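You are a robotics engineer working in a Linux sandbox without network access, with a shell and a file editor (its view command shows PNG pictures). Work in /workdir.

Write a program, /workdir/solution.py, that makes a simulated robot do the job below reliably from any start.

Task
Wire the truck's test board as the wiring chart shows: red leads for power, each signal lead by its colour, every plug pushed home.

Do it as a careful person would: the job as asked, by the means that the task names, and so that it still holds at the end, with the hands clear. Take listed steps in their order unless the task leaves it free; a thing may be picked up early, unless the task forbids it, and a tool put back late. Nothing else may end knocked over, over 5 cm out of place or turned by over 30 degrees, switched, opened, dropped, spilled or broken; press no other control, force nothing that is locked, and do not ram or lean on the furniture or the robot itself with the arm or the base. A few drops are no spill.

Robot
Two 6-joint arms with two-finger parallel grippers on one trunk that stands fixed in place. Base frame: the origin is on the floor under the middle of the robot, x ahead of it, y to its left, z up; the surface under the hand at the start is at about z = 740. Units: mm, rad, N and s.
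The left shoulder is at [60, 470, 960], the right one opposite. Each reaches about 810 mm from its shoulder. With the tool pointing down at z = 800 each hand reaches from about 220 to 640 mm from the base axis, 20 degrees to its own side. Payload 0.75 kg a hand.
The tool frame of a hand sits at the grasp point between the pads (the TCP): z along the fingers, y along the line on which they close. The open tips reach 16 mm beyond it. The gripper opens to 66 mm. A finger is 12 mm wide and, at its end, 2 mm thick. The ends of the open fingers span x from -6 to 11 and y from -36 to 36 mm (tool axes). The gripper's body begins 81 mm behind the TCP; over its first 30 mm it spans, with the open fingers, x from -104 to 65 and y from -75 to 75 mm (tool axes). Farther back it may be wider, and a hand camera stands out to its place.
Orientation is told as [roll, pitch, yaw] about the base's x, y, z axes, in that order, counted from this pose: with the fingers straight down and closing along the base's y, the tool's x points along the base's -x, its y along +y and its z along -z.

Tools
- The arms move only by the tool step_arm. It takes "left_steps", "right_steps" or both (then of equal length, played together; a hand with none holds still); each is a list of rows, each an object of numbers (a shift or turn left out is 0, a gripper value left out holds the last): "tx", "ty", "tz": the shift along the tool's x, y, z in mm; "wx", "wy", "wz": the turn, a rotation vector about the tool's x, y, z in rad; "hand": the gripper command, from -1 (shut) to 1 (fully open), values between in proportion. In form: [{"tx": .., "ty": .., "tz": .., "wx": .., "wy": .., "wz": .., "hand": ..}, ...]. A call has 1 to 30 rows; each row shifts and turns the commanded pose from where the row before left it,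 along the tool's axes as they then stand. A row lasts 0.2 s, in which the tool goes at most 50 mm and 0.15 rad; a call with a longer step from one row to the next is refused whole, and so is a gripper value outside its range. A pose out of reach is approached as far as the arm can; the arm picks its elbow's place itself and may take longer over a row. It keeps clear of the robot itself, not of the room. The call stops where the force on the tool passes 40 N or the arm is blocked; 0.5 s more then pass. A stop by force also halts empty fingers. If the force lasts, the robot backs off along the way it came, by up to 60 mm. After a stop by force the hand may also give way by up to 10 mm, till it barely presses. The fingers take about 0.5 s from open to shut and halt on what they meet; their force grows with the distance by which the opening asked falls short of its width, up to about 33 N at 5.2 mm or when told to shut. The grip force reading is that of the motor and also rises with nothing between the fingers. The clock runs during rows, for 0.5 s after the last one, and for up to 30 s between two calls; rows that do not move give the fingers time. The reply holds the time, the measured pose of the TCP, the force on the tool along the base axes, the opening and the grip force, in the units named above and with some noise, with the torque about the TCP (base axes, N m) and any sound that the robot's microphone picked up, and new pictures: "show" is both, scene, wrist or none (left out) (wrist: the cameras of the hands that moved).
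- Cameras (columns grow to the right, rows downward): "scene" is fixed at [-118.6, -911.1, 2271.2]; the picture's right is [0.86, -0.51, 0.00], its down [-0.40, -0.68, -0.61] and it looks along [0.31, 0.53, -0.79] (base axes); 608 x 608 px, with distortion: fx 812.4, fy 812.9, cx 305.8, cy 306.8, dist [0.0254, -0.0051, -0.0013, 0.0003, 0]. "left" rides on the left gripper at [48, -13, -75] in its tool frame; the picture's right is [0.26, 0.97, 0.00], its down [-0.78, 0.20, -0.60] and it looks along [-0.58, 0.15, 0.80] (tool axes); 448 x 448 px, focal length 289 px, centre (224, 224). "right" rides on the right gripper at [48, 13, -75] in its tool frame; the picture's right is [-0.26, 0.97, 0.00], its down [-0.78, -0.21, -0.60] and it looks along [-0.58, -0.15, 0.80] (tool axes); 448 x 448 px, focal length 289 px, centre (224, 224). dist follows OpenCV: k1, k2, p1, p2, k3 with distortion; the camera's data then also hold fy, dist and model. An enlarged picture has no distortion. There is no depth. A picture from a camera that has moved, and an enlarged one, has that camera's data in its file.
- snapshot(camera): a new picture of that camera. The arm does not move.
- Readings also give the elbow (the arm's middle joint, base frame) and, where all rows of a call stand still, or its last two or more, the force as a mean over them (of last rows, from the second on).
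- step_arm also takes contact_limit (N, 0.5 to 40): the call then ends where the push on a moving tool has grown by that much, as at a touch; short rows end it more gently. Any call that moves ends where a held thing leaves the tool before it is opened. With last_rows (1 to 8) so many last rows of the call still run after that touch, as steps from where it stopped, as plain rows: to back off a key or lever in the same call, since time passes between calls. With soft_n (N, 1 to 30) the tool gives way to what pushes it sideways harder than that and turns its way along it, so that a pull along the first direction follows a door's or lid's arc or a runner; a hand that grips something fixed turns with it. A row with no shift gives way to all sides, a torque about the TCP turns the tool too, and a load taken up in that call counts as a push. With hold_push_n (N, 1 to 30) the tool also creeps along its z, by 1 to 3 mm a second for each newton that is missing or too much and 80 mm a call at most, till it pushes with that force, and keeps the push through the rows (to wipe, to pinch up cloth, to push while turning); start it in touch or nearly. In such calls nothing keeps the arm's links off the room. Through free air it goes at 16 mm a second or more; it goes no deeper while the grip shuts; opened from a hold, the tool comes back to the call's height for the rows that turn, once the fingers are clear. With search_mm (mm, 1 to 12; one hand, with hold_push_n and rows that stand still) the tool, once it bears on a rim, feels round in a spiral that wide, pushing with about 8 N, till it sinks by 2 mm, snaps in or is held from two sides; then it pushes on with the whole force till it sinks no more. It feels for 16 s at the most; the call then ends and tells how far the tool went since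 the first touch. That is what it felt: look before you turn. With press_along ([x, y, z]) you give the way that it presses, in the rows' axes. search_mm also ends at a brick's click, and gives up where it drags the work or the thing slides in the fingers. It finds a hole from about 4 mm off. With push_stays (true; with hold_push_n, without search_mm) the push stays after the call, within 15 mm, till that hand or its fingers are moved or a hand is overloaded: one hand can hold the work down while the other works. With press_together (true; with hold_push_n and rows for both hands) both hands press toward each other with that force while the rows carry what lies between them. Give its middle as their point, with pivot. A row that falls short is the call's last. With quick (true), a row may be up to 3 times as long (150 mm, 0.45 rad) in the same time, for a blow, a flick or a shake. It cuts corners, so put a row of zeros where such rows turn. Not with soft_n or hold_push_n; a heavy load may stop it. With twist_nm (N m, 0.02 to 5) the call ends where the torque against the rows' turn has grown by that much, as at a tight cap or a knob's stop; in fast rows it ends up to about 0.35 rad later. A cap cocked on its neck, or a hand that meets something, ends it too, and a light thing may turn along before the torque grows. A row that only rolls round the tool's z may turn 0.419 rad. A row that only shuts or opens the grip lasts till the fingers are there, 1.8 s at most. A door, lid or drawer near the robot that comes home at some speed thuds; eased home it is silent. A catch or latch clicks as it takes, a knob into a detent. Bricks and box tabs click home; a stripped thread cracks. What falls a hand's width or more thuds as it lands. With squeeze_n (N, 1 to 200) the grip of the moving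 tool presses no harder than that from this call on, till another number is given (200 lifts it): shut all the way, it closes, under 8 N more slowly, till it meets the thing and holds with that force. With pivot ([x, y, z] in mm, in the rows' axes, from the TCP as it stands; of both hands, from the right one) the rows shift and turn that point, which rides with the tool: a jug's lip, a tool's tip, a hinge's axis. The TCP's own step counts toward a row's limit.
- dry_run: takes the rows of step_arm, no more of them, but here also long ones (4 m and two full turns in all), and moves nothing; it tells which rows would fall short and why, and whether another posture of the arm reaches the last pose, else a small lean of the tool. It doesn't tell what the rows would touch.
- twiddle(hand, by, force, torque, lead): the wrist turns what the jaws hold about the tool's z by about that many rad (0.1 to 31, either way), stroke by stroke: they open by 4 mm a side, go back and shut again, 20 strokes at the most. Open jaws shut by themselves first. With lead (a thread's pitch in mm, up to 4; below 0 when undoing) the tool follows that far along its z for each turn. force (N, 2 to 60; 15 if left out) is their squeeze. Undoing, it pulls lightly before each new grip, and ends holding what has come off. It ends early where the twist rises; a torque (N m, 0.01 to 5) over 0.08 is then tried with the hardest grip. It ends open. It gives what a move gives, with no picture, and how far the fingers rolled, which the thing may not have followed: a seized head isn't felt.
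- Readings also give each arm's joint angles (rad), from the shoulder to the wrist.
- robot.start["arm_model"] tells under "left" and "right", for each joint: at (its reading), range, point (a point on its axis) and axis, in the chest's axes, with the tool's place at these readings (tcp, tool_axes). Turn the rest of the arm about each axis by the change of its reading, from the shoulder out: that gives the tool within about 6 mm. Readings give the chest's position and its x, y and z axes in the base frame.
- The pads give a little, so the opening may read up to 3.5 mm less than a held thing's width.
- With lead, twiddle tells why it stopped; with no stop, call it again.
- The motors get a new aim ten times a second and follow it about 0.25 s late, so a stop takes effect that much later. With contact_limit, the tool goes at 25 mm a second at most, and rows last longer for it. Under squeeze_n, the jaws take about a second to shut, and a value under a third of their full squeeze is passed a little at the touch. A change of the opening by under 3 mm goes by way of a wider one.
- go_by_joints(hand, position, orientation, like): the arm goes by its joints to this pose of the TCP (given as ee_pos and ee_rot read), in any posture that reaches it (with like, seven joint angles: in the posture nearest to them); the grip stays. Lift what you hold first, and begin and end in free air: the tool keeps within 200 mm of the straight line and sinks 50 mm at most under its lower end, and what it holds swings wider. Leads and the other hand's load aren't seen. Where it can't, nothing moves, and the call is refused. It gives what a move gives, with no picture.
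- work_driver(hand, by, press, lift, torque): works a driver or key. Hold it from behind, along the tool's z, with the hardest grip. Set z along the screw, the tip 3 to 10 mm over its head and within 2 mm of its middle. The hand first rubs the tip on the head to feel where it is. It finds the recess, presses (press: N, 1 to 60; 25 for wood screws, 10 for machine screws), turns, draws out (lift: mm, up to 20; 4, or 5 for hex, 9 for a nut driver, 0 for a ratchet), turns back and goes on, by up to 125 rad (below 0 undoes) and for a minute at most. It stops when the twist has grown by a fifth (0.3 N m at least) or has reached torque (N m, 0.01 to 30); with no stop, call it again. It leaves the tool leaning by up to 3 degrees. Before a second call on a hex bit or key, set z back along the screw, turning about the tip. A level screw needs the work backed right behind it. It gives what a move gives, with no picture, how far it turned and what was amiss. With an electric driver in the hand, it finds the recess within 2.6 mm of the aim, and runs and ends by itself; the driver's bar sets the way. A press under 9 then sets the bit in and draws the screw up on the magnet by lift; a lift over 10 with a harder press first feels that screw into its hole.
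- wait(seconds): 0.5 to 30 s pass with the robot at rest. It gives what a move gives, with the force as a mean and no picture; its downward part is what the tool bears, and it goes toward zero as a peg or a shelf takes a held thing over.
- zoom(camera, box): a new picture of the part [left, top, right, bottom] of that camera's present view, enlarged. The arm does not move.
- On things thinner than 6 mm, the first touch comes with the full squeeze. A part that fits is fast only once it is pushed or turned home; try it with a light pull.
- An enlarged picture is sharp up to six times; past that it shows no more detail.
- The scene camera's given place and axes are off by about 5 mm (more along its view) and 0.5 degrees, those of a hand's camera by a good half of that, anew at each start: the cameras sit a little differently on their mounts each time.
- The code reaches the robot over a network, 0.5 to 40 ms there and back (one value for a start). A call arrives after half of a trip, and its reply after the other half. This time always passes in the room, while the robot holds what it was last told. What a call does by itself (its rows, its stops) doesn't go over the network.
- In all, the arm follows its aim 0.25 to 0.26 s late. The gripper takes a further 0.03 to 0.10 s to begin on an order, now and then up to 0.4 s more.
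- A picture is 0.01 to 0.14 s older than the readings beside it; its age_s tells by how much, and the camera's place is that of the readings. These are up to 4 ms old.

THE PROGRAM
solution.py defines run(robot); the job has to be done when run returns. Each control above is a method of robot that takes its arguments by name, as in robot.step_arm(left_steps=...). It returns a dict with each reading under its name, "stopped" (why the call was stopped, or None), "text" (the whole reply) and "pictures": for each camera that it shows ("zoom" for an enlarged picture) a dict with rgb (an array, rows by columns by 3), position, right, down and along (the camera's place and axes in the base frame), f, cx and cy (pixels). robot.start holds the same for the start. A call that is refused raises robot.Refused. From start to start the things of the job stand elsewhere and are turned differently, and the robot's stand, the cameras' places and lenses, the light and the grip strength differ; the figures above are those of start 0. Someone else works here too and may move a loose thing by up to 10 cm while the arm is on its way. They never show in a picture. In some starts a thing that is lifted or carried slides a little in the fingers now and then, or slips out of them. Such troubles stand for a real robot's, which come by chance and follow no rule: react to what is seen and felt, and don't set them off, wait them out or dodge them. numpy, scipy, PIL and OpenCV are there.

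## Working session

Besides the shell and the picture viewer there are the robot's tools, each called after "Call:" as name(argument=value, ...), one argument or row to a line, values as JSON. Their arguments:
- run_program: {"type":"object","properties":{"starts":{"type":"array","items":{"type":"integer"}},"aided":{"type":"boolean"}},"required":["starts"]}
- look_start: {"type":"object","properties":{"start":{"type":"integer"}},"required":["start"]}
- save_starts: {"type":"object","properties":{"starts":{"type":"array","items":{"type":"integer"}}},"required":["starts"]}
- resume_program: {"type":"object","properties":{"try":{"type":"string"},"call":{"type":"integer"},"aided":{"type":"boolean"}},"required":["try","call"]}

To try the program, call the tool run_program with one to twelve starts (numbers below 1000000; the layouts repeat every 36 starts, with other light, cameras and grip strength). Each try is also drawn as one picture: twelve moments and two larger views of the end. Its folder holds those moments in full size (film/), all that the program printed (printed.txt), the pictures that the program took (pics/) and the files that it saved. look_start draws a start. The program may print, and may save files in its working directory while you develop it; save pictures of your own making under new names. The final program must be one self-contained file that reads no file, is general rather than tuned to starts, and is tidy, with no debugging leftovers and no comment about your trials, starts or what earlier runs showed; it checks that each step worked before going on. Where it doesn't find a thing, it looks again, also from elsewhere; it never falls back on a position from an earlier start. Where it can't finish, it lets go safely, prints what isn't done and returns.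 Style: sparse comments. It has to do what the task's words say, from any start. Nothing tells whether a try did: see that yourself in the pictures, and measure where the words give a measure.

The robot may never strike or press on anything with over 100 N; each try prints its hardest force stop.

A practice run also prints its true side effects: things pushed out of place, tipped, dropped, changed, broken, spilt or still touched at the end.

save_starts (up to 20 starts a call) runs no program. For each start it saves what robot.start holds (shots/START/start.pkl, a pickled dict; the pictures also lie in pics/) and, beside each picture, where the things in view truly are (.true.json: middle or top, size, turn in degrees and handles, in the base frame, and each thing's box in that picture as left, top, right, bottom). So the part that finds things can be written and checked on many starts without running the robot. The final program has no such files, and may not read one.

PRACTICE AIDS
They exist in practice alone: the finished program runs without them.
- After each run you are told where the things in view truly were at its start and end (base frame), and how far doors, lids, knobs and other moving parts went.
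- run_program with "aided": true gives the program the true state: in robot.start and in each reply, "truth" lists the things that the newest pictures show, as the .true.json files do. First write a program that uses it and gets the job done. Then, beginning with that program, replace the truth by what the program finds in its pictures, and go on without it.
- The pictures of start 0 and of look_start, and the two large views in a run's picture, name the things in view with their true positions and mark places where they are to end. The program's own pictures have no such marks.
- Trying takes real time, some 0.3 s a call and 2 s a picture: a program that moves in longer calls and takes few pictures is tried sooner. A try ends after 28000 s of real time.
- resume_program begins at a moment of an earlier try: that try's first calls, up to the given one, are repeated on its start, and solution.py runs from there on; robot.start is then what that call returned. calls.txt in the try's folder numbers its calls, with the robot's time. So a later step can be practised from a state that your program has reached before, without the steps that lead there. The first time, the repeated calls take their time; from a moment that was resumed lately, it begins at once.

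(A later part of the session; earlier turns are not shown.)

```bash
cd /workdir; ls; ls dev; wc -l dev/p*.py; cat dev/p1_core.py
```

```text
__pycache__
dev
out
pics
runs
shots
solution.py
start0
ba.py
ba2.py
base0.py
build.sh
dbg.py
dv.py
e0.py
e1.py
e2.py
e3.py
e4.py
e5.py
kin.py
m1.py
m2.py
m3.py
m4.py
m5.py
m6.py
m7.py
m8.py
m9.py
mont.py
n1.py
n10.py
n2.py
n3.py
n4.py
n5.py
n6.py
n7.py
n8.py
n9.py
p1_core.py
p1b_arm.py
p2_plugs.py
p3_task.py
t1.py
t2.py
t3.py
t4.py
t5.py
t6.py
u.py
  426 dev/p1_core.py
  184 dev/p1b_arm.py
  232 dev/p2_plugs.py
  340 dev/p3_task.py
 1182 total
"""Wires the test board: finds each lead with the hand cameras, plugs in both ends and checks them.

All places are in the board's frame (mm): the origin is the middle of the row of sockets,
x goes into the board, y to the left and z up.
"""
import collections
import functools
import itertools

import cv2
import numpy as np
from scipy.ndimage import gaussian_filter1d
from scipy.spatial.transform import Rotation

PITCH = 42.0
TABLE = -32.0
TOP = 22.0
HOUSINGS = [(0, 0, (190, 85, 30)), (1, 1, (88, 92, 102)), (2, 2, (175, 175, 168)), (3, 6, (28, 88, 55)),
            (7, 7, (115, 117, 125)), (8, 10, (35, 70, 150)), (11, 11, (100, 42, 130)), (12, 16, (42, 43, 46)),
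            (17, 17, (52, 58, 75)), (18, 18, (112, 142, 152)), (19, 19, (150, 38, 40))]
POWER_SOCKETS = 10

SIZE = 448
FOCAL = 288.6
DOWN = np.diag([-1.0, 1.0, -1.0])
TIPS = np.array([3.3, 0.0, 16.0])
OPENING = 66.0
JOINTS = [0, 1, 3, 4, 5, 6]
X, Y, Z = np.eye(3)


# ---------------------------------------------------------------- geometry

def turn(vector):
    return cv2.Rodrigues(np.asarray(vector, float))[0]


def turn_of(R):
    return Rotation.from_matrix(R).as_rotvec()


def pose(R, p):
    M = np.eye(4)
    M[:3, :3], M[:3, 3] = R, p
    return M


def inverse(M):
    return pose(M[:3, :3].T, -M[:3, :3].T @ M[:3, 3])


def apply(M, points):
    return np.asarray(points, float) @ M[:3, :3].T + M[:3, 3]


def nudge(M, step):
    """Shifts a pose by step[:3] and turns it about its own origin by step[3:]."""
    return pose(turn(step[3:]) @ M[:3, :3], M[:3, 3] + step[:3])


def gap(A, B):
    """The step that takes pose B to pose A."""
    return np.r_[A[:3, 3] - B[:3, 3], turn_of(A[:3, :3] @ B[:3, :3].T)]


def shifted(M, by):
    return pose(M[:3, :3], M[:3, 3] + by)


def axes(*columns):
    u, _, v = np.linalg.svd(np.array(columns, float).T)
    return u @ v


def unit(v):
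    return v / np.maximum(np.linalg.norm(v, axis=-1, keepdims=True), 1e-9)


def wrap(angle):
    return (angle + np.pi) % (2 * np.pi) - np.pi


def heading_of(M):
    return np.arctan2(M[1, 0], M[0, 0])


def hand_at(point, yaw, lean):
    """The fingertips are at the point and point down, leaning by `lean` toward the heading `yaw`."""
    R = turn(Z * yaw) @ turn(-Y * lean) @ DOWN
    return pose(R, point - R @ TIPS)


def socket_y(k):
    return (9.5 - k) * PITCH


def sample(image, uv):
    flat = uv.reshape(-1, 2).astype(np.float32)
    count = len(flat)
    grid = np.resize(flat, (count // 1024 + 1, 1024, 2))
    values = cv2.remap(image, grid, None, cv2.INTER_LINEAR, borderValue=(np.nan,) * 3)
    return values.reshape((-1,) + image.shape[2:])[:count].reshape(uv.shape[:-1] + image.shape[2:])


class View:
    """A picture of a hand camera; `cam` is the camera's pose in the board's frame."""

    def __init__(self, picture, arm):
        self.rgb = np.asarray(picture['rgb'], np.float32)
        self.f = picture['f']
        self.centre = np.array([picture['cx'], picture['cy']]) - 0.5
        self.arm, self.width = arm, arm.width
        self.mount, self.cast, self.even = arm.mount, arm.cast, None
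        self.cam = arm.tool() @ arm.mount
        self.free = self.finger_mask() == 0

    def project(self, points, cam=None):
        cam = self.cam if cam is None else cam
        local = (points - cam[:3, 3]) @ cam[:3, :3]
        return local[..., :2] / np.maximum(local[..., 2:], 1.0) * self.f + self.centre

    def rays(self, uv):
        xy = (np.asarray(uv, float) - self.centre) / self.f
        return np.concatenate([xy, np.ones_like(xy[..., :1])], -1) @ self.cam[:3, :3].T

    def on_level(self, uv, z):
        ray = self.rays(uv)
        return self.cam[:3, 3] + ray * (z - self.cam[2, 3]) / np.minimum(ray[..., 2:], -1e-3)

    def motion(self, points, cam=None):
        """Pixels moved per mm that the points move, as 2 x 3 matrices."""
        cam = self.cam if cam is None else cam
        local = (points - cam[:3, 3]) @ cam[:3, :3]
        depth = np.maximum(local[:, 2, None, None], 1.0)
        return self.f / depth * (cam[:3, :2].T - local[:, :2, None] / depth * cam[:3, 2])

    def finger_mask(self, margin=0.5):
        mask = np.zeros((SIZE, SIZE), np.uint8)
        for side in (1, -1):
            for solid in FINGER:
                points = finger_points(solid, side, self.width)
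                hull = cv2.convexHull(np.round(self.project(points, self.mount) * 8).astype(np.int32))
                cv2.fillConvexPoly(mask, hull, 1, shift=3)
        reach = 2 * int(margin * self.f / 90 + 1) + 1
        return cv2.dilate(mask, cv2.getStructuringElement(cv2.MORPH_ELLIPSE, (reach, reach)))

    def masked(self, image):
        image = image.astype(np.float32)
        image[~self.free] = np.nan
        return image

    def balanced(self):
        """The picture with the table's grey at about one."""
        if self.even is None:
            rgb = self.rgb / self.cast
            grey = rgb.mean(2)[::4, ::4]
            self.even = rgb / np.float32(max(np.percentile(grey, 90), 60))
        return self.even

    def mixed(self, weights):
        return self.masked(self.balanced() @ np.float32(weights))


def strongest(response, offsets):
    """Place and height of each row's peak; the height is zero where there is none."""
    valid = np.isfinite(response).all(1)
    response = np.nan_to_num(response)
    peak = response.argmax(1)
    valid &= (peak > 0) & (peak < response.shape[1] - 1)
    peak = np.clip(peak, 1, response.shape[1] - 2)
    a, b, c = (response[np.arange(len(peak)), peak + k] for k in (-1, 0, 1))
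    place = offsets[peak] + 0.5 * (offsets[1] - offsets[0]) * (a - c) / np.minimum(a - 2 * b + c, -1e-6)
    return place, np.where(valid, b, 0.0)


def robust_fit(J, r, noise, prior_mean, prior_info):
    """Solves J x = r with a Gaussian prior, disregarding outliers."""
    x = np.zeros(J.shape[1])
    for scale in (4.0, 3.0, 2.0, 1.5, 1.5):
        weight = 1 / (1 + ((J @ x - r) / (scale * noise)) ** 2) / noise ** 2
        info = J.T @ (J * weight[:, None])
        x = np.linalg.solve(info + prior_info, J.T @ (weight * r) + prior_info @ prior_mean)
    return x, info, np.abs(J @ x - r) / noise


# ---------------------------------------------------------------- the fingers

# Blade and root of a finger: x from the tip's middle, depth from the gripping face, z.
FINGER = [np.array([[5, 0, 16], [-5, 0, 16], [5, 2, 16], [-5, 2, 16], [16.8, 5.4, -40], [16.5, 26.6, -40],
                    [-30, 7, -56], [-30, 33, -56]], float),
          np.array([[x, y, z] for y in (6, 40) for x, z in
                    ((17, -39), (23, -43), (28, -52), (28, -60), (-30, -56))], float)]


def finger_points(points, side, width):
    points = np.asarray(points, float)
    return np.stack([points[..., 0] + TIPS[0], side * (points[..., 1] + width / 2), points[..., 2]], -1)


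def find_mount(view):
    """Finds the camera's true place on the gripper from the outlines of the open fingers."""
    outline = [((4.9, 2, 16), (11, 15.2, -14)), ((4.9, 0, 16), (-4.9, 0, 16)), ((-4.9, 0, 16), (-15.3, 2.9, -14))]
    points, along, inside = [], [], []
    for side in (1, -1):
        for ends in outline:
            a, b = finger_points(ends, side, view.width)
            for s in np.linspace(0.1, 0.9, 10):
                points.append(a + s * (b - a))
                along.append(unit(b - a))
                inside.append(finger_points((0, 4, -5), side, view.width))
    points, along, inside = np.array(points), np.array(along), np.array(inside)
    bright = np.minimum(view.rgb.max(2), 130)
    mount = nominal = view.arm.nominal_mount
    zoom = view.f / FOCAL
    for reach in (28, 16, 8, 4, 3):
        uv, motion = view.project(points, mount), view.motion(points, mount)
        normal = unit(np.einsum('nij,nj->ni', motion, along))[:, ::-1] * [1, -1]
        normal *= np.sign(((uv - view.project(inside, mount)) * normal).sum(1))[:, None]
        offsets = np.arange(-reach * zoom, reach * zoom, 0.25)
        profile = sample(bright, uv[:, None] + normal[:, None] * offsets[:, None])
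        place, height = strongest(gaussian_filter1d(profile, 4, order=1, mode='nearest'), offsets)
        seen = height > 2
        J = -np.einsum('ni,nij->nj', normal, motion)[seen]
        step, _, misfit = robust_fit(J, place[seen], reach * zoom / 10, nominal[:3, 3] - mount[:3, 3], np.eye(3) / 9)
        mount = shifted(mount, step)
    return mount, np.sum(misfit < 2.5) / len(points)


# ---------------------------------------------------------------- the board

def board_edges():
    """Short pieces of the edges of labels and holes: middle, half length as a vector, bright side."""
    pieces = []

    def outline(middle, u, v, sign):
        for across, along in ((u, v), (-u, v), (v, u), (-v, u)):
            count = max(1, round(np.linalg.norm(along) / 3.5))
            for s in (np.arange(count) + 0.5) / count * 2 - 1:
                pieces.append((middle + across + s * along, 0.8 * along / count, sign * unit(across)))

    for first, last, colour in HOUSINGS:
        if min(colour) < 150:
            middle = (socket_y(first) + socket_y(last)) / 2
            outline(np.array([15.27, middle, 22.25]), 7.15 * X, (16.58 + (last - first) * PITCH / 2) * Y, -1)
        for k in range(first, last + 1):
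            hole = socket_y(k) * Y
            if min(colour) < 150:
                outline(hole + 15.15 * Z, 4.06 * Z, 16.58 * Y, -1)
            if k < POWER_SOCKETS:
                outline(hole, 3.21 * Z, 6.56 * Y, 1)
            else:
                for angle in np.arange(6) * np.pi / 3:
                    out = np.cos(angle) * Z + np.sin(angle) * Y
                    pieces.append((hole + 2.12 * out, 0.4 * np.cross(X, out), out))
    return [np.array(column) for column in zip(*pieces)]


def board_colours():
    points, colours = [], []
    for first, last, colour in HOUSINGS:
        for y in np.arange(socket_y(last) - 14, socket_y(first) + 15, 7.0):
            for z in (-11, -5, 5, 15):
                points.append((0, y, z))
                colours.append((150, 150, 150) if z > 11 else colour)
            for x in (2, 12, 19, 27):
                points.append((x, y, TOP))
                colours.append((185, 185, 185) if 8 < x < 22 else colour)
            points += [(1, y, -25), (-12, y, TABLE)]
            colours += [(115, 92, 58), (140, 140, 136)]
    return np.array(points, float), np.array(colours, np.float32)


EDGE_AT, EDGE_HALF, EDGE_BRIGHT = board_edges()
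PAINT_AT, PAINT = board_colours()


def best_of(score, cov, first, rounds, rng):
    """Random search for the best step within a Gaussian spread; returns the step and its score."""
    root = np.linalg.cholesky(cov)
    tries = rng.normal(size=(first, len(cov)))
    tries[0] = 0
    values = np.zeros(0)
    for k in range(rounds + 1):
        fresh = tries[len(values):]
        values = np.r_[values, score(fresh @ root.T) - 0.004 * (fresh ** 2).sum(1)]
        order = np.argsort(-values)[:12]
        tries, values = tries[order], values[order]
        if k < rounds:
            spread = 0.35 * 0.7 ** k * rng.uniform(0.2, 1.5, (600, 1))
            tries = np.vstack([tries, np.repeat(tries, 50, 0) + spread * rng.normal(size=(600, len(cov)))])
    return root @ tries[0], values[0]


def match_colours(view, cov):
    """Rough camera pose from the row of coloured housings."""
    scale = view.f / np.linalg.norm(view.cam[[0, 2], 3])
    image = view.masked(cv2.GaussianBlur(view.rgb, (0, 0), 2.5 * scale))
    near = np.abs(PAINT_AT[:, 1] - view.cam[1, 3]) < 1.1 * np.linalg.norm(view.cam[[0, 2], 3]) + 60
    points, paint = (PAINT_AT[near] - view.cam[:3, 3]).astype(np.float32), PAINT[near]

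    def score(steps):
        out = []
        for part in np.array_split(steps, len(steps) // 500 + 1):
            R = (Rotation.from_rotvec(part[:, 3:]).as_matrix() @ view.cam[:3, :3]).astype(np.float32)
            local = (points - part[:, None, :3].astype(np.float32)) @ R
            seen = sample(image, local[..., :2] / np.maximum(local[..., 2:], 1) * view.f + view.centre)
            valid = np.isfinite(seen[..., 0]).astype(np.float32)
            seen = np.nan_to_num(seen)
            count = valid.sum(1)[:, None] + 1e-3
            mean_seen, mean_paint = np.ones(len(points), np.float32) @ seen / count, valid @ paint / count
            flat = seen.reshape(len(part), -1)
            both = flat @ paint.ravel() - (count * mean_seen * mean_paint).sum(1)
            own = np.einsum('ij,ij->i', flat, flat) - (count * mean_seen ** 2).sum(1)
            model = valid @ (paint ** 2).sum(1) - (count * mean_paint ** 2).sum(1)
            out.append(both / np.sqrt(np.abs(own * model) + 1) * (count / (count + 25))[:, 0])
        return np.concatenate(out)

    wide = np.sqrt(np.trace(cov[:3, :3])) > 30
    step, value = best_of(score, cov, 20000 if wide else 2000, 8, np.random.default_rng(0))
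    return nudge(view.cam, step), value


def edge_responses(view, grey, cam, reach):
    uv = view.project(EDGE_AT, cam)
    chosen = np.flatnonzero(((uv > 2) & (uv < SIZE - 3)).all(1))
    at, half, bright = EDGE_AT[chosen], EDGE_HALF[chosen], EDGE_BRIGHT[chosen]
    motion = view.motion(at, cam)
    normal = unit(np.einsum('nij,nj->ni', motion, half))[:, ::-1] * [1, -1]
    pull = np.einsum('ni,nij->nj', normal, motion)
    scale = (pull * bright).sum(1)
    pull /= scale[:, None]
    offsets = np.arange(-reach - 0.5, reach + 0.51, 0.1)
    spots = (at[:, None, None] + half[:, None, None] * np.linspace(-1, 1, 5)[:, None, None]
             + bright[:, None, None] * offsets[:, None])
    profile = sample(grey, view.project(spots, cam)).mean(1)
    response = gaussian_filter1d(profile, 2.0, axis=1, order=1, mode='nearest')[:, 5:-5] * 10
    response[np.abs(scale) < 0.5] = np.nan
    J = -np.hstack([pull, np.cross(at - cam[:3, 3], pull)])
    return response, offsets[5:-5], J, np.abs(scale)


def match_edges(view, start, cov):
    """Camera pose from the board's edges: the pose, its information matrix and the share that fits."""
    grey = view.masked(view.rgb.mean(2))
    response, offsets, J, scale = edge_responses(view, grey, start, 6.0)
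    usable = np.isfinite(response[:, len(offsets) // 2])
    if usable.sum() < 12:
        return view.cam, np.zeros((6, 6)), 0.0
    votes = gaussian_filter1d(np.clip(np.nan_to_num(response[usable]) / 50, 0, 1), 3.0, axis=1)

    def score(steps):
        index = np.clip(np.round((steps @ J[usable].T - offsets[0]) * 10).astype(int), 0, len(offsets) - 1)
        return votes[np.arange(len(votes)), index].mean(1)

    limit = np.linalg.inv(np.linalg.inv(cov) + J[usable].T @ J[usable] / usable.sum() / 4.0 ** 2)
    cam = nudge(start, best_of(score, limit, 3000, 8, np.random.default_rng(0))[0])
    for reach in (1.2, 0.8, 0.6, 0.6):
        response, offsets, J, scale = edge_responses(view, grey, cam, reach)
        place, height = strongest(response, offsets)
        seen = height > 15
        noise = np.hypot(0.1, 0.25 / scale[seen]) * reach / 0.6
        step, info, misfit = robust_fit(J[seen], place[seen], noise, gap(view.cam, cam), np.linalg.inv(cov))
        cam = nudge(cam, step)
    good = np.sum(misfit < 1.5)
    return cam, info, good / (np.isfinite(response).all(1).sum() + 8)


class Calibration:
    """Kalman filter for the board's place (x, y, z, yaw) and the joints' reading errors of both arms."""

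    def __init__(self):
        self.state = np.r_[500.0, 0.0, 740.0 - TABLE, 0.0, np.zeros(12)]
        joints = [0.012, 0.015, 0.02, 0.05, 0.05, 0.05]
        self.cov = np.diag(np.r_[60.0, 50.0, 3.0, 0.08, joints, joints] ** 2)

    def board(self):
        return pose(turn(Z * self.state[3]), self.state[:3])

    def drift(self, part, travel):
        """Play and sag change with every move."""
        play = np.array([0.001, 0.001, 0.0015, 0.005, 0.004, 0.005])
        change = play ** 2 * (np.minimum(np.abs(travel) / 0.02, 1) ** 2 * 0.3 + 5 * np.abs(travel))
        self.cov[part, part] += np.diag(change + 1e-8)

    def sensitivity(self, view):
        arm, into = view.arm, inverse(self.board())[:3, :3]
        M, J = arm.forward(arm.q + self.state[arm.part])
        J[:3] += np.cross(J[3:].T, M[:3, :3] @ arm.mount[:3, 3]).T
        H = np.zeros((6, len(self.state)))
        H[:3, arm.part], H[3:, arm.part] = into @ J[:3], into @ J[3:]
        H[:3, :3] = -into
        H[:, 3] = -np.r_[np.cross(Z, view.cam[:3, 3]), Z]
        return H

    def sight(self, view):
        """Places the view by the board in it and learns from that; tells whether the board was found."""
        uv = view.project(EDGE_AT)
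        if ((uv > 0) & (uv < SIZE)).all(1).sum() < 20:
            return False
        H = self.sensitivity(view)
        floor = np.diag(np.r_[[0.1] * 3, [0.0007] * 3] ** 2)
        for doubt in (0.0, 0.03, 0.07):
            spread = self.cov.copy()
            spread[view.arm.part, view.arm.part] += np.diag(doubt * np.array([0.2, 0.2, 0.3, 1, 1, 1])) ** 2
            cov = H @ spread @ H.T + floor
            start = view.cam
            if np.sqrt(np.trace(cov[:3, :3])) > 9:
                start, likeness = match_colours(view, cov)
                if likeness < 0.4:
                    start = view.cam
            cam, info, view.share = match_edges(view, start, cov)
            if view.share > 0.45:
                break
        else:
            return False
        self.cov = spread
        weight = np.linalg.inv(cov)
        before = self.state.copy()
        for _ in range(3):
            miss = gap(cam, view.cam) + H @ (self.state - before)
            self.state = before + self.cov @ H.T @ weight @ miss
            view.cam = view.arm.tool() @ view.arm.mount
        known = weight - weight @ np.linalg.inv(weight + info / 3) @ weight
        self.cov = self.cov - self.cov @ H.T @ known @ H @ self.cov
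        view.cam = cam
        return True
```

```bash
cd /workdir; cat dev/p1b_arm.py; cat dev/dbg.py; cat dev/build.sh
```

```text
# ---------------------------------------------------------------- the arms

class Trail:
    """Learns how far each joint trails its aim: by a slowly changing sag, and by friction against its way."""

    def __init__(self):
        friction = np.array([2, 11, 6, 10, 3, 7]) * 1e-3
        self.noise = np.array([1.2, 1.5, 1.8, 4, 3, 3]) * 1e-3
        self.state = np.c_[np.zeros(6), friction]
        self.cov = np.array([np.diag([2 * n, 1.5 * n]) ** 2 for n in self.noise])

    def lead(self, way):
        return self.state[:, 0] + way * self.state[:, 1]

    def learn(self, lag, way, travel):
        self.cov[:, 0, 0] += self.noise ** 2 * min(0.1 + 4 * travel, 3)
        for j in np.flatnonzero(way):
            h = np.array([1, way[j]])
            gain = self.cov[j] @ h / (h @ self.cov[j] @ h + self.noise[j] ** 2)
            self.state[j] += gain * np.clip(lag[j] - h @ self.state[j], -5 * self.noise[j], 5 * self.noise[j])
            self.cov[j] -= np.outer(gain, h @ self.cov[j])


class Arm:
    def __init__(self, robot, name, calibration):
        self.robot, self.name, self.calibration = robot, name, calibration
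        self.side = s = 1 if name == 'left' else -1
        self.part = slice(4, 10) if name == 'left' else slice(10, 16)
        model = robot.start['arm_model'][name]
        points, self.q = np.array(model['point']), np.array(model['at'])[JOINTS]
        self.shoulder = points[1] + np.round(robot.start['chest position'])
        links = np.diff([points[1], points[3], points[5], model['tcp']], axis=0)
        self.upper, self.fore, self.hand = np.linalg.norm(links, axis=1)
        self.crank = np.arccos(links[0, 2] / self.upper) - self.q[1]
        self.nominal_mount = pose(axes((0.2561 * s, 0.9666, 0), (-0.7756, 0.2055 * s, -0.5968),
                                       (-0.5769, 0.1529 * s, 0.8024)), (48.3, -12.8 * s, -74.6))
        self.mount, self.cast = self.nominal_mount, np.ones(3, np.float32)
        self.take(robot.start)
        self.aim, self.trail, self.heard = self.q, Trail(), []

    def forward(self, q):
        """The tool's pose in the base frame and its Jacobian."""
        up = -self.side * Z
        base = turn(up * q[0])
        elbow = self.shoulder + self.upper * base @ turn(Y * (q[1] + self.crank)) @ Z
        forearm = base @ turn(Y * (q[1] + q[2])) @ turn(up * q[3])
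        wrist = elbow + self.fore * forearm[:, 2]
        R = forearm @ turn(Y * q[4]) @ turn(up * q[5])
        tcp = wrist + self.hand * R[:, 2]
        hinges = np.array([up, base[:, 1], base[:, 1], forearm @ up, forearm[:, 1], R @ up])
        levers = tcp - np.array([self.shoulder, self.shoulder, elbow, wrist, wrist, wrist])
        return pose(R, tcp), np.vstack([np.cross(hinges, levers).T, hinges.T])

    def joints_for(self, target):
        """The joint readings at which the tool truly stands at `target`, or as near as the arm stretches."""
        M = self.calibration.board() @ target
        x, y, z = M[:3, 3] - self.hand * M[:3, 2] - self.shoulder
        a, b = self.upper, self.fore
        bend = np.arccos(np.clip((x * x + y * y + z * z - a * a - b * b) / (2 * a * b), -1, 1))
        tilt = np.arctan2(np.hypot(x, y), z) - np.arctan2(b * np.sin(bend), a + b * np.cos(bend))
        heading = np.arctan2(y, x)
        W = (turn(Z * heading) @ turn(Y * (tilt + bend))).T @ M[:3, :3]
        q = np.array([heading, tilt - self.crank, bend + self.crank, np.arctan2(W[1, 2], W[0, 2]),
                      np.arccos(np.clip(W[2, 2], -1, 1)), np.arctan2(W[2, 1], -W[2, 0])])
        q[[0, 3, 5]] *= -self.side
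        return q - self.calibration.state[self.part]

    def strain(self, target):
        """Zero where the arm is at ease; it grows toward full stretch, a straight wrist and the joints' ends."""
        q = self.joints_for(target)
        level = np.array([q[1], -q[2], abs(q[3]), -q[4], q[4], abs(q[5])])
        easy, limit = np.array([[1.0, -0.75, 1.4, -0.55, 1.9, 2.4], [1.17, -0.42, 2.6, -0.12, 2.12, 2.95]])
        excess = np.maximum((level - easy) / (limit - easy), 0)
        return 6 * np.sum(excess ** 2) if excess.max() < 1 else np.inf

    def tool(self):
        """The true pose of the tool in the board's frame."""
        return inverse(self.calibration.board()) @ self.forward(self.q + self.calibration.state[self.part])[0]

    def set_reading(self, M, q):
        here, J = self.forward(q)
        weight = np.r_[[0.012] * 3, [2.5] * 3]
        A = J * weight[:, None]
        q = q + np.linalg.solve(A.T @ A + np.eye(6) * 0.5, A.T @ (gap(M, here) * weight))
        self.calibration.drift(self.part, q - self.q)
        self.q = q

    def take(self, reply):
        def get(key):
            return np.array(reply[f'{self.name}_{key}'], float)

        self.set_reading(pose(Rotation.from_euler('xyz', get('ee_rot')).as_matrix() @ DOWN, get('ee_pos')),
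                         get('joint angles')[JOINTS])
        self.width, self.force = float(get('grip_width')), get('contact_force')

    def leg(self, start, end, speed, last):
        """Joint angles, one set a row, that carry the tool along a straight line while the wrist turns evenly."""
        a, b = self.forward(start)[0], self.forward(end)[0]
        count = int(max(np.linalg.norm(gap(a, b)[:3]) / 20, np.abs(end - start).max() / 0.1)) + 1
        qs, poses, bend = [start], [a], np.zeros(6)
        for s in np.arange(1, count) / count:
            q = start + s * (end - start)
            for _ in range(2):
                M, J = self.forward(q + bend)
                A, miss = J[:3, :3], a[:3, 3] + s * (b - a)[:3, 3] - M[:3, 3]
                bend[:3] += np.linalg.solve(A.T @ A + 400 * np.eye(3), A.T @ miss)
            qs.append(q + bend)
            poses.append(M)
        qs, poses = np.array(qs + [end]), poses + [b]
        steps = np.array([gap(there, here) for here, there in zip(poses, poses[1:])])
        time = np.cumsum(np.max([np.linalg.norm(steps[:, :3], axis=1) / speed, np.linalg.norm(steps[:, 3:], axis=1)
                                 / 0.125, np.abs(np.diff(qs, axis=0)).max(1) / 0.25], 0) + 1e-6)
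        ease = [0.5, 0.2] if last else []
        rows = np.cumsum([0.6] + [1] * max(int(np.ceil(time[-1] - 0.6 - sum(ease))), 0) + ease)
        return np.array([np.interp(rows / rows[-1] * time[-1], np.r_[0, time], column) for column in qs.T]).T

    def play(self, aims, opening=None, rest=0, **options):
        """Commands one set of joint angles a row; tells whether all rows ran."""
        rows, here = [], self.forward(self.aim)[0]
        for aim in aims:
            there = self.forward(aim)[0]
            step = gap(there, here)
            parts = int(max(np.linalg.norm(step[:3]) / 49.5, np.linalg.norm(step[3:]) / 0.148)) + 1
            for k in range(parts):
                R = turn(step[3:] * k / parts) @ here[:3, :3]
                values = np.r_[R.T @ step[:3], R.T @ step[3:]] / parts
                rows.append(dict(zip(('tx', 'ty', 'tz', 'wx', 'wy', 'wz'), values.tolist())))
            self.aim, here = aim, there
        rows += [{'tx': 0.0} for _ in range(rest)]
        if opening is not None:
            rows = rows or [{}]
            rows[0]['hand'] = 2 * min(opening, OPENING) / OPENING - 1
        for first in range(0, len(rows), 30):
            reply = self.robot.step_arm(**{f'{self.name}_steps': rows[first:first + 30]}, **options)
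            self.take(reply)
            self.heard.append(str(reply.get('heard', '')))
            if reply['stopped'] or any('out of reach' in key for key in reply):
                note('STOP', self.name, reply['stopped'], [k for k in reply if 'reach' in k], self.q, self.force)  #D
                self.aim = self.q
                return False
        return True

    def go(self, *targets, speed=44.0, free=True, start=None, **options):
        """Moves through poses or joint angles, leading each joint by what it will trail."""
        qs, before = [self.q if start is None else start], self.q
        for k, target in enumerate(targets):
            end = target if target.ndim == 1 else self.joints_for(target)
            qs.extend(self.leg(qs[-1], end, speed, k == len(targets) - 1))
        anchor, way, aims = qs[0].copy(), np.zeros(6), []
        for q in qs[1:]:
            moves = np.abs(q - anchor) > 6e-4
            way[moves], anchor[moves] = np.sign(q - anchor)[moves], q[moves]
            aims.append(q + self.trail.lead(way))
        done = self.play(aims, **options)
        self.moves.append((free and done, before, qs[-1], self.aim, self.q, way.copy(), self.trail.state.copy()))  #D
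        if done and free:
            self.trail.learn(self.aim - self.q, way, np.abs(self.q - before).max())
        return done

    def relax(self, **options):
        """Takes the push off the joints."""
        return self.play([self.q + self.trail.lead(0)], **options)

    def grip(self, opening):
        return self.play([], opening)

    def look(self, box=None):
        if box is None:
            picture = self.robot.snapshot(camera=self.name)['pictures'][self.name]
        else:
            picture = self.robot.zoom(camera=self.name, box=box)['pictures']['zoom']
        cam = pose(axes(picture['right'], picture['down'], picture['along']), picture['position'])
        self.set_reading(cam @ inverse(self.nominal_mount), self.q)
        return View(picture, self)

    def look_at(self, point, size):
        """An enlarged picture, `size` pixels of the whole view wide, around a point."""
        local = apply(inverse(self.tool() @ self.mount), point)
        size = int(np.clip(size, SIZE // 6 + 1, SIZE))
        corner = np.clip(local[:2] / max(local[2], 1.0) * FOCAL + SIZE / 2 - size / 2, 0, SIZE - size)
        left, top = (int(v) for v in corner)
        return self.look([left, top, left + size, top + size])


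# ---- debugging aids
import pickle, time
np.set_printoptions(precision=1, suppress=True, linewidth=200)
_count = [0]; _clock = [0.0]; _notes = open('notes.txt', 'w'); _truth = [None]
Arm.moves = []
def note(*a):
    print('%4.0f v%d' % (_clock[0], _count[0]), *a, file=_notes, flush=True)
def dump(view, tag, **more):
    _count[0] += 1
    d = dict(png=cv2.imencode('.png', np.clip(view.rgb, 0, 255).astype(np.uint8))[1], bits=np.packbits(view.free), f=view.f, centre=view.centre, cam=view.cam, mount=view.mount, cast=view.cast,
             width=view.width, name=view.arm.name, tag=tag, truth=_truth[0], board=view.arm.calibration.board(), q=view.arm.q, tool=view.arm.tool(), **more)
    pickle.dump(d, open('v%04d_%s.pkl' % (_count[0], tag), 'wb'))

class Rec:
    def __init__(self, robot):
        self.robot, self.start, self.Refused, self.log, self.t0 = robot, robot.start, robot.Refused, [], time.time()
    def __getattr__(self, name):
        def call(**kw):
            t = time.time(); r = getattr(self.robot, name)(**kw)
            _clock[0] = r.get('clock', _clock[0]); _truth[0] = r.get('truth', _truth[0])
            if r.get('heard') and r['heard'] != 'snap': note('HEARD', r['heard'])
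            self.log.append((name, kw, {k: v for k, v in r.items() if k not in ('pictures', 'text', 'truth')}, time.time() - t))
            return r
        return call
    def save(self, end=False):
        pickle.dump(({k: v for k, v in self.start.items() if k != 'pictures'}, self.log, Arm.moves), open('log.pkl', 'wb'))
        if end: print('real %.0f s, cpu %.0f s, sim %.0f s, %d calls, home %d' % (time.time() - self.t0, time.process_time(), _clock[0], len(self.log), len(self.job.home)))
#!/bin/bash
cd /workdir
if [ "$1" = final ]; then cat dev/p1_core.py dev/p1b_arm.py dev/p2_plugs.py dev/p3_task.py | grep -v '#D$' > solution.py
else cat dev/p1_core.py dev/p1b_arm.py dev/p2_plugs.py dev/p3_task.py dev/dbg.py $@ > solution.py; fi
python3 -m py_compile solution.py && wc -l solution.py
```

```bash
cd /workdir; cat dev/p2_plugs.py
```

```text
# ---------------------------------------------------------------- plugs

def ring(x, radius, count=12):
    angles = np.arange(count) * 2 * np.pi / count
    return np.c_[np.full(count, x), radius * np.cos(angles), radius * np.sin(angles)]


def block(back, front, y, z, bevel=0.4):
    corners = [(back, y - bevel, z - bevel), (back + bevel, y, z - bevel), (back + bevel, y - bevel, z),
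               (front, y - bevel, z - bevel), (front - bevel, y, z - bevel), (front - bevel, y - bevel, z)]
    return np.array([(a, b * s, c * t) for a, b, c in corners for s in (1, -1) for t in (1, -1)])


class Shape:
    """A plug in its own frame: the origin is the middle of the body and x points into the socket."""

    def __init__(self, body, nose, sleeve_radius, width, facets):
        self.shoulder, self.tip = body[:, 0].max(), nose[:, 0].max()
        self.tail, self.rest = -self.shoulder - 9, body[:, 2].max()
        sleeve = np.vstack([ring(-self.shoulder, sleeve_radius), ring(self.tail, sleeve_radius)])
        self.solids, self.width, self.facets = [body, nose, sleeve], width, facets


POWER = Shape(block(-10, 10, 7.87, 4.27), block(8, 18, 5.9, 2.8), 3.1, 16.0, 2)
SIGNAL = Shape(np.vstack([ring(-11, 5.1, 6), ring(-10.1, 6, 6), ring(10.1, 6, 6), ring(11, 5.1, 6)]),
               np.vstack([ring(11, 1.8), ring(23.3, 1.8), ring(24.5, 1.25), ring(25, 0.4)]), 2.7, 10.4, 6)

# For each colour: where it lies in the plane of hues, and the mix of channels in which it stands out.
HUES = {'yellow': (0.24, 0.71), 'red': (0.70, 0.37), 'orange': (0.48, 0.53), 'green': (-0.57, 0.06),
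        'blue': (-0.25, -0.62), 'purple': (0.33, -0.41)}
DARK = (-0.33, -0.34, -0.33)
MIXES = {'yellow': (0, 1, -1), 'orange': (0.6, 0.2, -0.8), 'green': (-1.5, 2, -0.5), 'blue': (-0.7, -0.3, 1),
         'purple': (0.8, -1.8, 1), 'black': DARK}


def shape_of(colour):
    return POWER if colour == 'yellow' else SIGNAL


def plug_outline(view, shape, M, spacing):
    """Points on a plug's outline (in its own frame), their outward normals in the picture and their parts."""
    flats = [view.project(apply(M, solid)) for solid in shape.solids]
    hulls = [cv2.convexHull(uv.astype(np.float32), returnPoints=False)[:, 0] for uv in flats]
    sides = [unit(uv[np.roll(hull, -1)] - uv[hull])[:, ::-1] * [1, -1] for uv, hull in zip(flats, hulls)]
    from_behind = apply(inverse(M), view.cam[:3, 3])[0] < -shape.shoulder
    points, normals, parts = [], [], []
    for k, (solid, uv, hull) in enumerate(zip(shape.solids, flats, hulls)):
        ends = np.roll(hull, -1)
        reach = np.r_[0, np.cumsum(np.linalg.norm(uv[ends] - uv[hull], axis=1))]
        along = np.arange(spacing / 2, reach[-1], spacing)
        edge = np.searchsorted(reach, along) - 1
        share = ((along - reach[edge]) / np.diff(reach)[edge])[:, None]
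        at = solid[hull[edge]] * (1 - share) + solid[ends[edge]] * share
        here = view.project(apply(M, at))
        keep = at[:, 0] > shape.tail + 0.1
        for other in range(3):
            if other != k and not (k == 2 and from_behind):
                outside = np.einsum('nij,ij->ni', here[:, None] - flats[other][hulls[other]], sides[other])
                keep &= outside.max(1) > 0.3 * spacing
        if k == 2:
            keep &= at[:, 0] < -shape.shoulder - 0.1
        if k != 1 or shape is POWER:
            points.append(at[keep])
            normals.append(sides[k][edge[keep]])
            parts.append(np.full(keep.sum(), k))
    return np.vstack(points), np.vstack(normals), np.concatenate(parts)


def fit_plug(view, colour, start, spread, reaches=(3.0, 2.0, 1.2, 0.7, 0.5), expected=None):
    """Fits a plug to its outline. `spread` is the doubt about `expected`, along and about its own axes.

    Returns the pose and the share of the outline in sight that fits.
    """
    shape, M = shape_of(colour), start
    expected = start if expected is None else expected
    frame = np.kron(np.eye(2), expected[:3, :3])
    prior = frame @ np.diag(1 / np.array(spread, float) ** 2) @ frame.T
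    images = view.mixed(MIXES[colour]), view.mixed(DARK)
    scale = view.f / max(apply(inverse(view.cam), M[:3, 3])[2], 30.0)
    blur = max(0.8, 0.15 * scale)
    share = 0.0
    for reach in reaches:
        points, normals, parts = plug_outline(view, shape, M, max(0.8 * scale, 1.5))
        if len(points) < 8:
            return M, 0.0
        points = apply(M, points)
        offsets = np.arange(-reach * scale - 2 * blur, reach * scale + 2 * blur, blur / 2)
        spots = view.project(points)[:, None] + normals[:, None] * offsets[:, None]
        profile = np.where(parts[:, None] == 2, sample(images[1], spots), sample(images[0], spots))
        response = -gaussian_filter1d(profile, 2, order=1, mode='nearest') * 5
        middle = np.isfinite(response[:, len(offsets) // 2])
        place, height = strongest(np.nan_to_num(response) * np.exp(-0.5 * (offsets / offsets[0]) ** 2), offsets)
        seen = middle & (height > 0.07)
        pull = np.einsum('ni,nij->nj', normals, view.motion(points))
        J = np.hstack([pull, np.cross(points - M[:3, 3], pull)])[seen]
        noise = np.hypot(0.3 * reach * scale, 0.3)
        step, _, misfit = robust_fit(J, place[seen], noise, gap(expected, M), prior)
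        M = nudge(M, step)
        share = np.sum(misfit < 1.5) / (middle.sum() + 5)
    return M, share


def colour_maps(even):
    """How much each pixel of a white-balanced picture is of each lead's colour, from 0 to 1."""
    r, g, b = np.moveaxis(even, -1, 0)
    top = np.maximum(even.max(-1), 0.25)
    u, v = (r - g) / top, ((r + g) / 2 - b) / top
    strength, hue = np.hypot(u, v), np.arctan2(v, u)
    maps = {}
    for name, (hue_u, hue_v) in HUES.items():
        width = 0.2 if name in ('yellow', 'orange', 'red') else 0.4
        near = np.clip(2 - 2 * np.abs(wrap(hue - np.arctan2(hue_v, hue_u))) / width / 1.2, 0, 1)
        maps[name] = near * np.clip((strength / np.hypot(hue_u, hue_v) - 0.35) / 0.3, 0, 1)
    maps['black'] = np.clip((0.55 - top) / 0.15, 0, 1) * np.clip((0.4 - strength) / 0.15, 0, 1)
    return maps


class Chart:
    """The colour maps of a view, laid flat on the table at one point a millimetre."""

    def __init__(self, view, middle, half, level):
        xs = np.arange(middle[0] - half[0], min(middle[0] + half[0], 50))
        ys = np.arange(middle[1] - half[1], middle[1] + half[1])
        self.view, self.grid = view, np.stack(np.meshgrid(xs, ys, [level], indexing='ij'), -1)[:, :, 0]
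        even = sample(view.masked(view.balanced()), view.project(self.grid))
        self.seen = np.isfinite(even[..., 0])
        self.maps = colour_maps(np.nan_to_num(even, nan=1.0))

    def at(self, image, points):
        return sample(image, (points[..., :2] - self.grid[0, 0, :2])[..., ::-1])


def cable_of(colour):
    return 'red' if colour == 'yellow' else colour


def find_plugs(chart, colour):
    """The plugs of a colour that lie on the table, as (score, pose), the best first."""
    shape = shape_of(colour)
    own, dark = chart.maps[colour], chart.maps['black']
    cable = cv2.dilate(chart.maps[cable_of(colour)], np.ones((3, 3)))
    spots = np.argwhere((cv2.blur(own, (9, 9)) > 0.5) & (chart.grid[..., 0] < -4))
    if not len(spots):
        return []
    spots = spots[np.unique(spots // 2, axis=0, return_index=True)[1]]
    side, front, back = (6.5, 16, -9) if shape is POWER else (4, 10, -10)
    body = [(x, y * side) for x in np.linspace(back, min(front, 9), 7) for y in (-1, -0.4, 0.4, 1)]
    body += [(x, y) for x in np.arange(12, front + 1, 4) for y in (-4, 0, 4)]
    around = [(x, y * (side + 6)) for x in (-10, -5, 0, 5, 10) for y in (-1, 1)]
    around += [(x, y * side) for x in (back - 7, front + 7) for y in (-1.3, 1.3)]
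    parts = [(own, body, 1.0), (own, around, -0.6), (dark, [(x, 0) for x in (-14, -16, -18)], 0.25),
             (cable, [(x, 0) for x in (-25, -28, -31, -34)], 0.3), (own, [(x, 0) for x in (27, 30, 33)], -0.1)]
    headings = np.arange(36) * np.pi / 18
    turns = np.array([turn(Z * heading)[:2, :2] for heading in headings])
    places, scores = chart.grid[tuple(spots.T)], 0
    for image, points, weight in parts:
        points = places[:, None, None, :2] + np.einsum('hij,nj->hni', turns, np.array(points, float))
        scores = scores + weight * np.nan_to_num(chart.at(image, points)).mean(2)
    best, found = scores.max(1), []
    while best.max() > 0.7:
        k = best.argmax()
        M = pose(turn(Z * headings[scores[k].argmax()]), places[k])
        found.append((best[k], M))
        local = np.abs(apply(inverse(M), places) - (front + back) / 2 * X)
        best[(local[:, 0] < (front - back) / 2 + 8) & (local[:, 1] < side + 5)] = 0
    return found


# ---------------------------------------------------------------- cables

LEAD = 300.0
STRIDE = 4.0


def cable_end(chart, plug):
    """Where a power plug's cable leaves it and its heading there, as they appear on the chart."""
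    points = apply(plug, [(POWER.tail, 0, 0), (POWER.tail - 10, 0, 0)])
    near, far = chart.view.on_level(chart.view.project(points), chart.grid[0, 0, 2])[:, :2]
    return np.r_[near, np.arctan2(*(far - near)[::-1])]


def follow_cable(chart, miss, start, ends):
    """The cost of the best smooth run of red, as long as a lead, from one cable end to each of the others."""
    bends = np.array([-0.34, -0.22, -0.12, -0.05, 0, 0.05, 0.12, 0.22, 0.34])
    place, heading, curve, cost = start[None, :2], start[2:], np.zeros(1), np.zeros(1)
    best = np.full(len(ends), np.inf)
    for length in np.arange(STRIDE, LEAD * 1.25, STRIDE):
        stiffness = 0.25 if length < 10 else 1.0
        cost = (cost[:, None] + stiffness * (10 * bends ** 2 + 25 * (bends - curve[:, None]) ** 2)).ravel()
        curve, heading = np.tile(bends, len(place)), (heading[:, None] + bends).ravel()
        place = np.repeat(place, len(bends), 0) + STRIDE * np.c_[np.cos(heading), np.sin(heading)]
        cost += np.nan_to_num(chart.at(miss, place), nan=2.0)
        order = np.argsort(cost)[:4000]
        order = order[cost[order] < cost[order[0]] + 30]
        cells = np.c_[place[order] // 2, heading[order] // 0.16] @ [1e7, 1e3, 1]
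        order = order[np.sort(np.unique(cells, return_index=True)[1])[:900]]
        place, heading, curve, cost = place[order], heading[order], curve[order], cost[order]
        if length > LEAD * 0.75:
            off = np.linalg.norm(place[:, None] - ends[:, :2], axis=2)
            kink = wrap(heading[:, None] - ends[:, 2] - np.pi)
            total = cost[:, None] * LEAD / length + (off / 3) ** 2 + (kink / 0.4) ** 2
            best = np.minimum(best, total.min(0) + ((length - LEAD) / 12) ** 2)
    return best


def cable_costs(chart, plugs):
    """For each two power plugs, how badly the picture bears out that one lead joins them."""
    red = cv2.GaussianBlur(chart.maps['red'], (0, 0), 1.0)
    covered = np.max([image for name, image in chart.maps.items() if name != 'red'], 0)
    covered = np.maximum(cv2.dilate(covered, np.ones((3, 3))), ~chart.seen)
    miss = np.minimum(3.5 * (1 - np.minimum(red / 0.8, 1)), 3.5 - 2.2 * covered).astype(np.float32)
    ends = np.array([cable_end(chart, plug) for plug in plugs])
    costs = np.minimum([follow_cable(chart, miss, end, ends) for end in ends], 90)
    return 0.7 * np.minimum(costs, costs.T) + 0.3 * np.maximum(costs, costs.T)


def pairings(costs, left, single=40.0):
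    """The cheapest way to pair up the numbers in `left`: its cost and its pairs."""
    @functools.cache
    def best(rest):
        if not rest:
            return 0.0, ()
        first, rest = rest[0], rest[1:]
        options = [(best(rest)[0] + single, best(rest)[1])]
        for k, other in enumerate(rest):
            cost, pairs = best(rest[:k] + rest[k + 1:])
            options.append((cost + costs[first, other], pairs + ((first, other),)))
        return min(options)

    return best(tuple(left))
```

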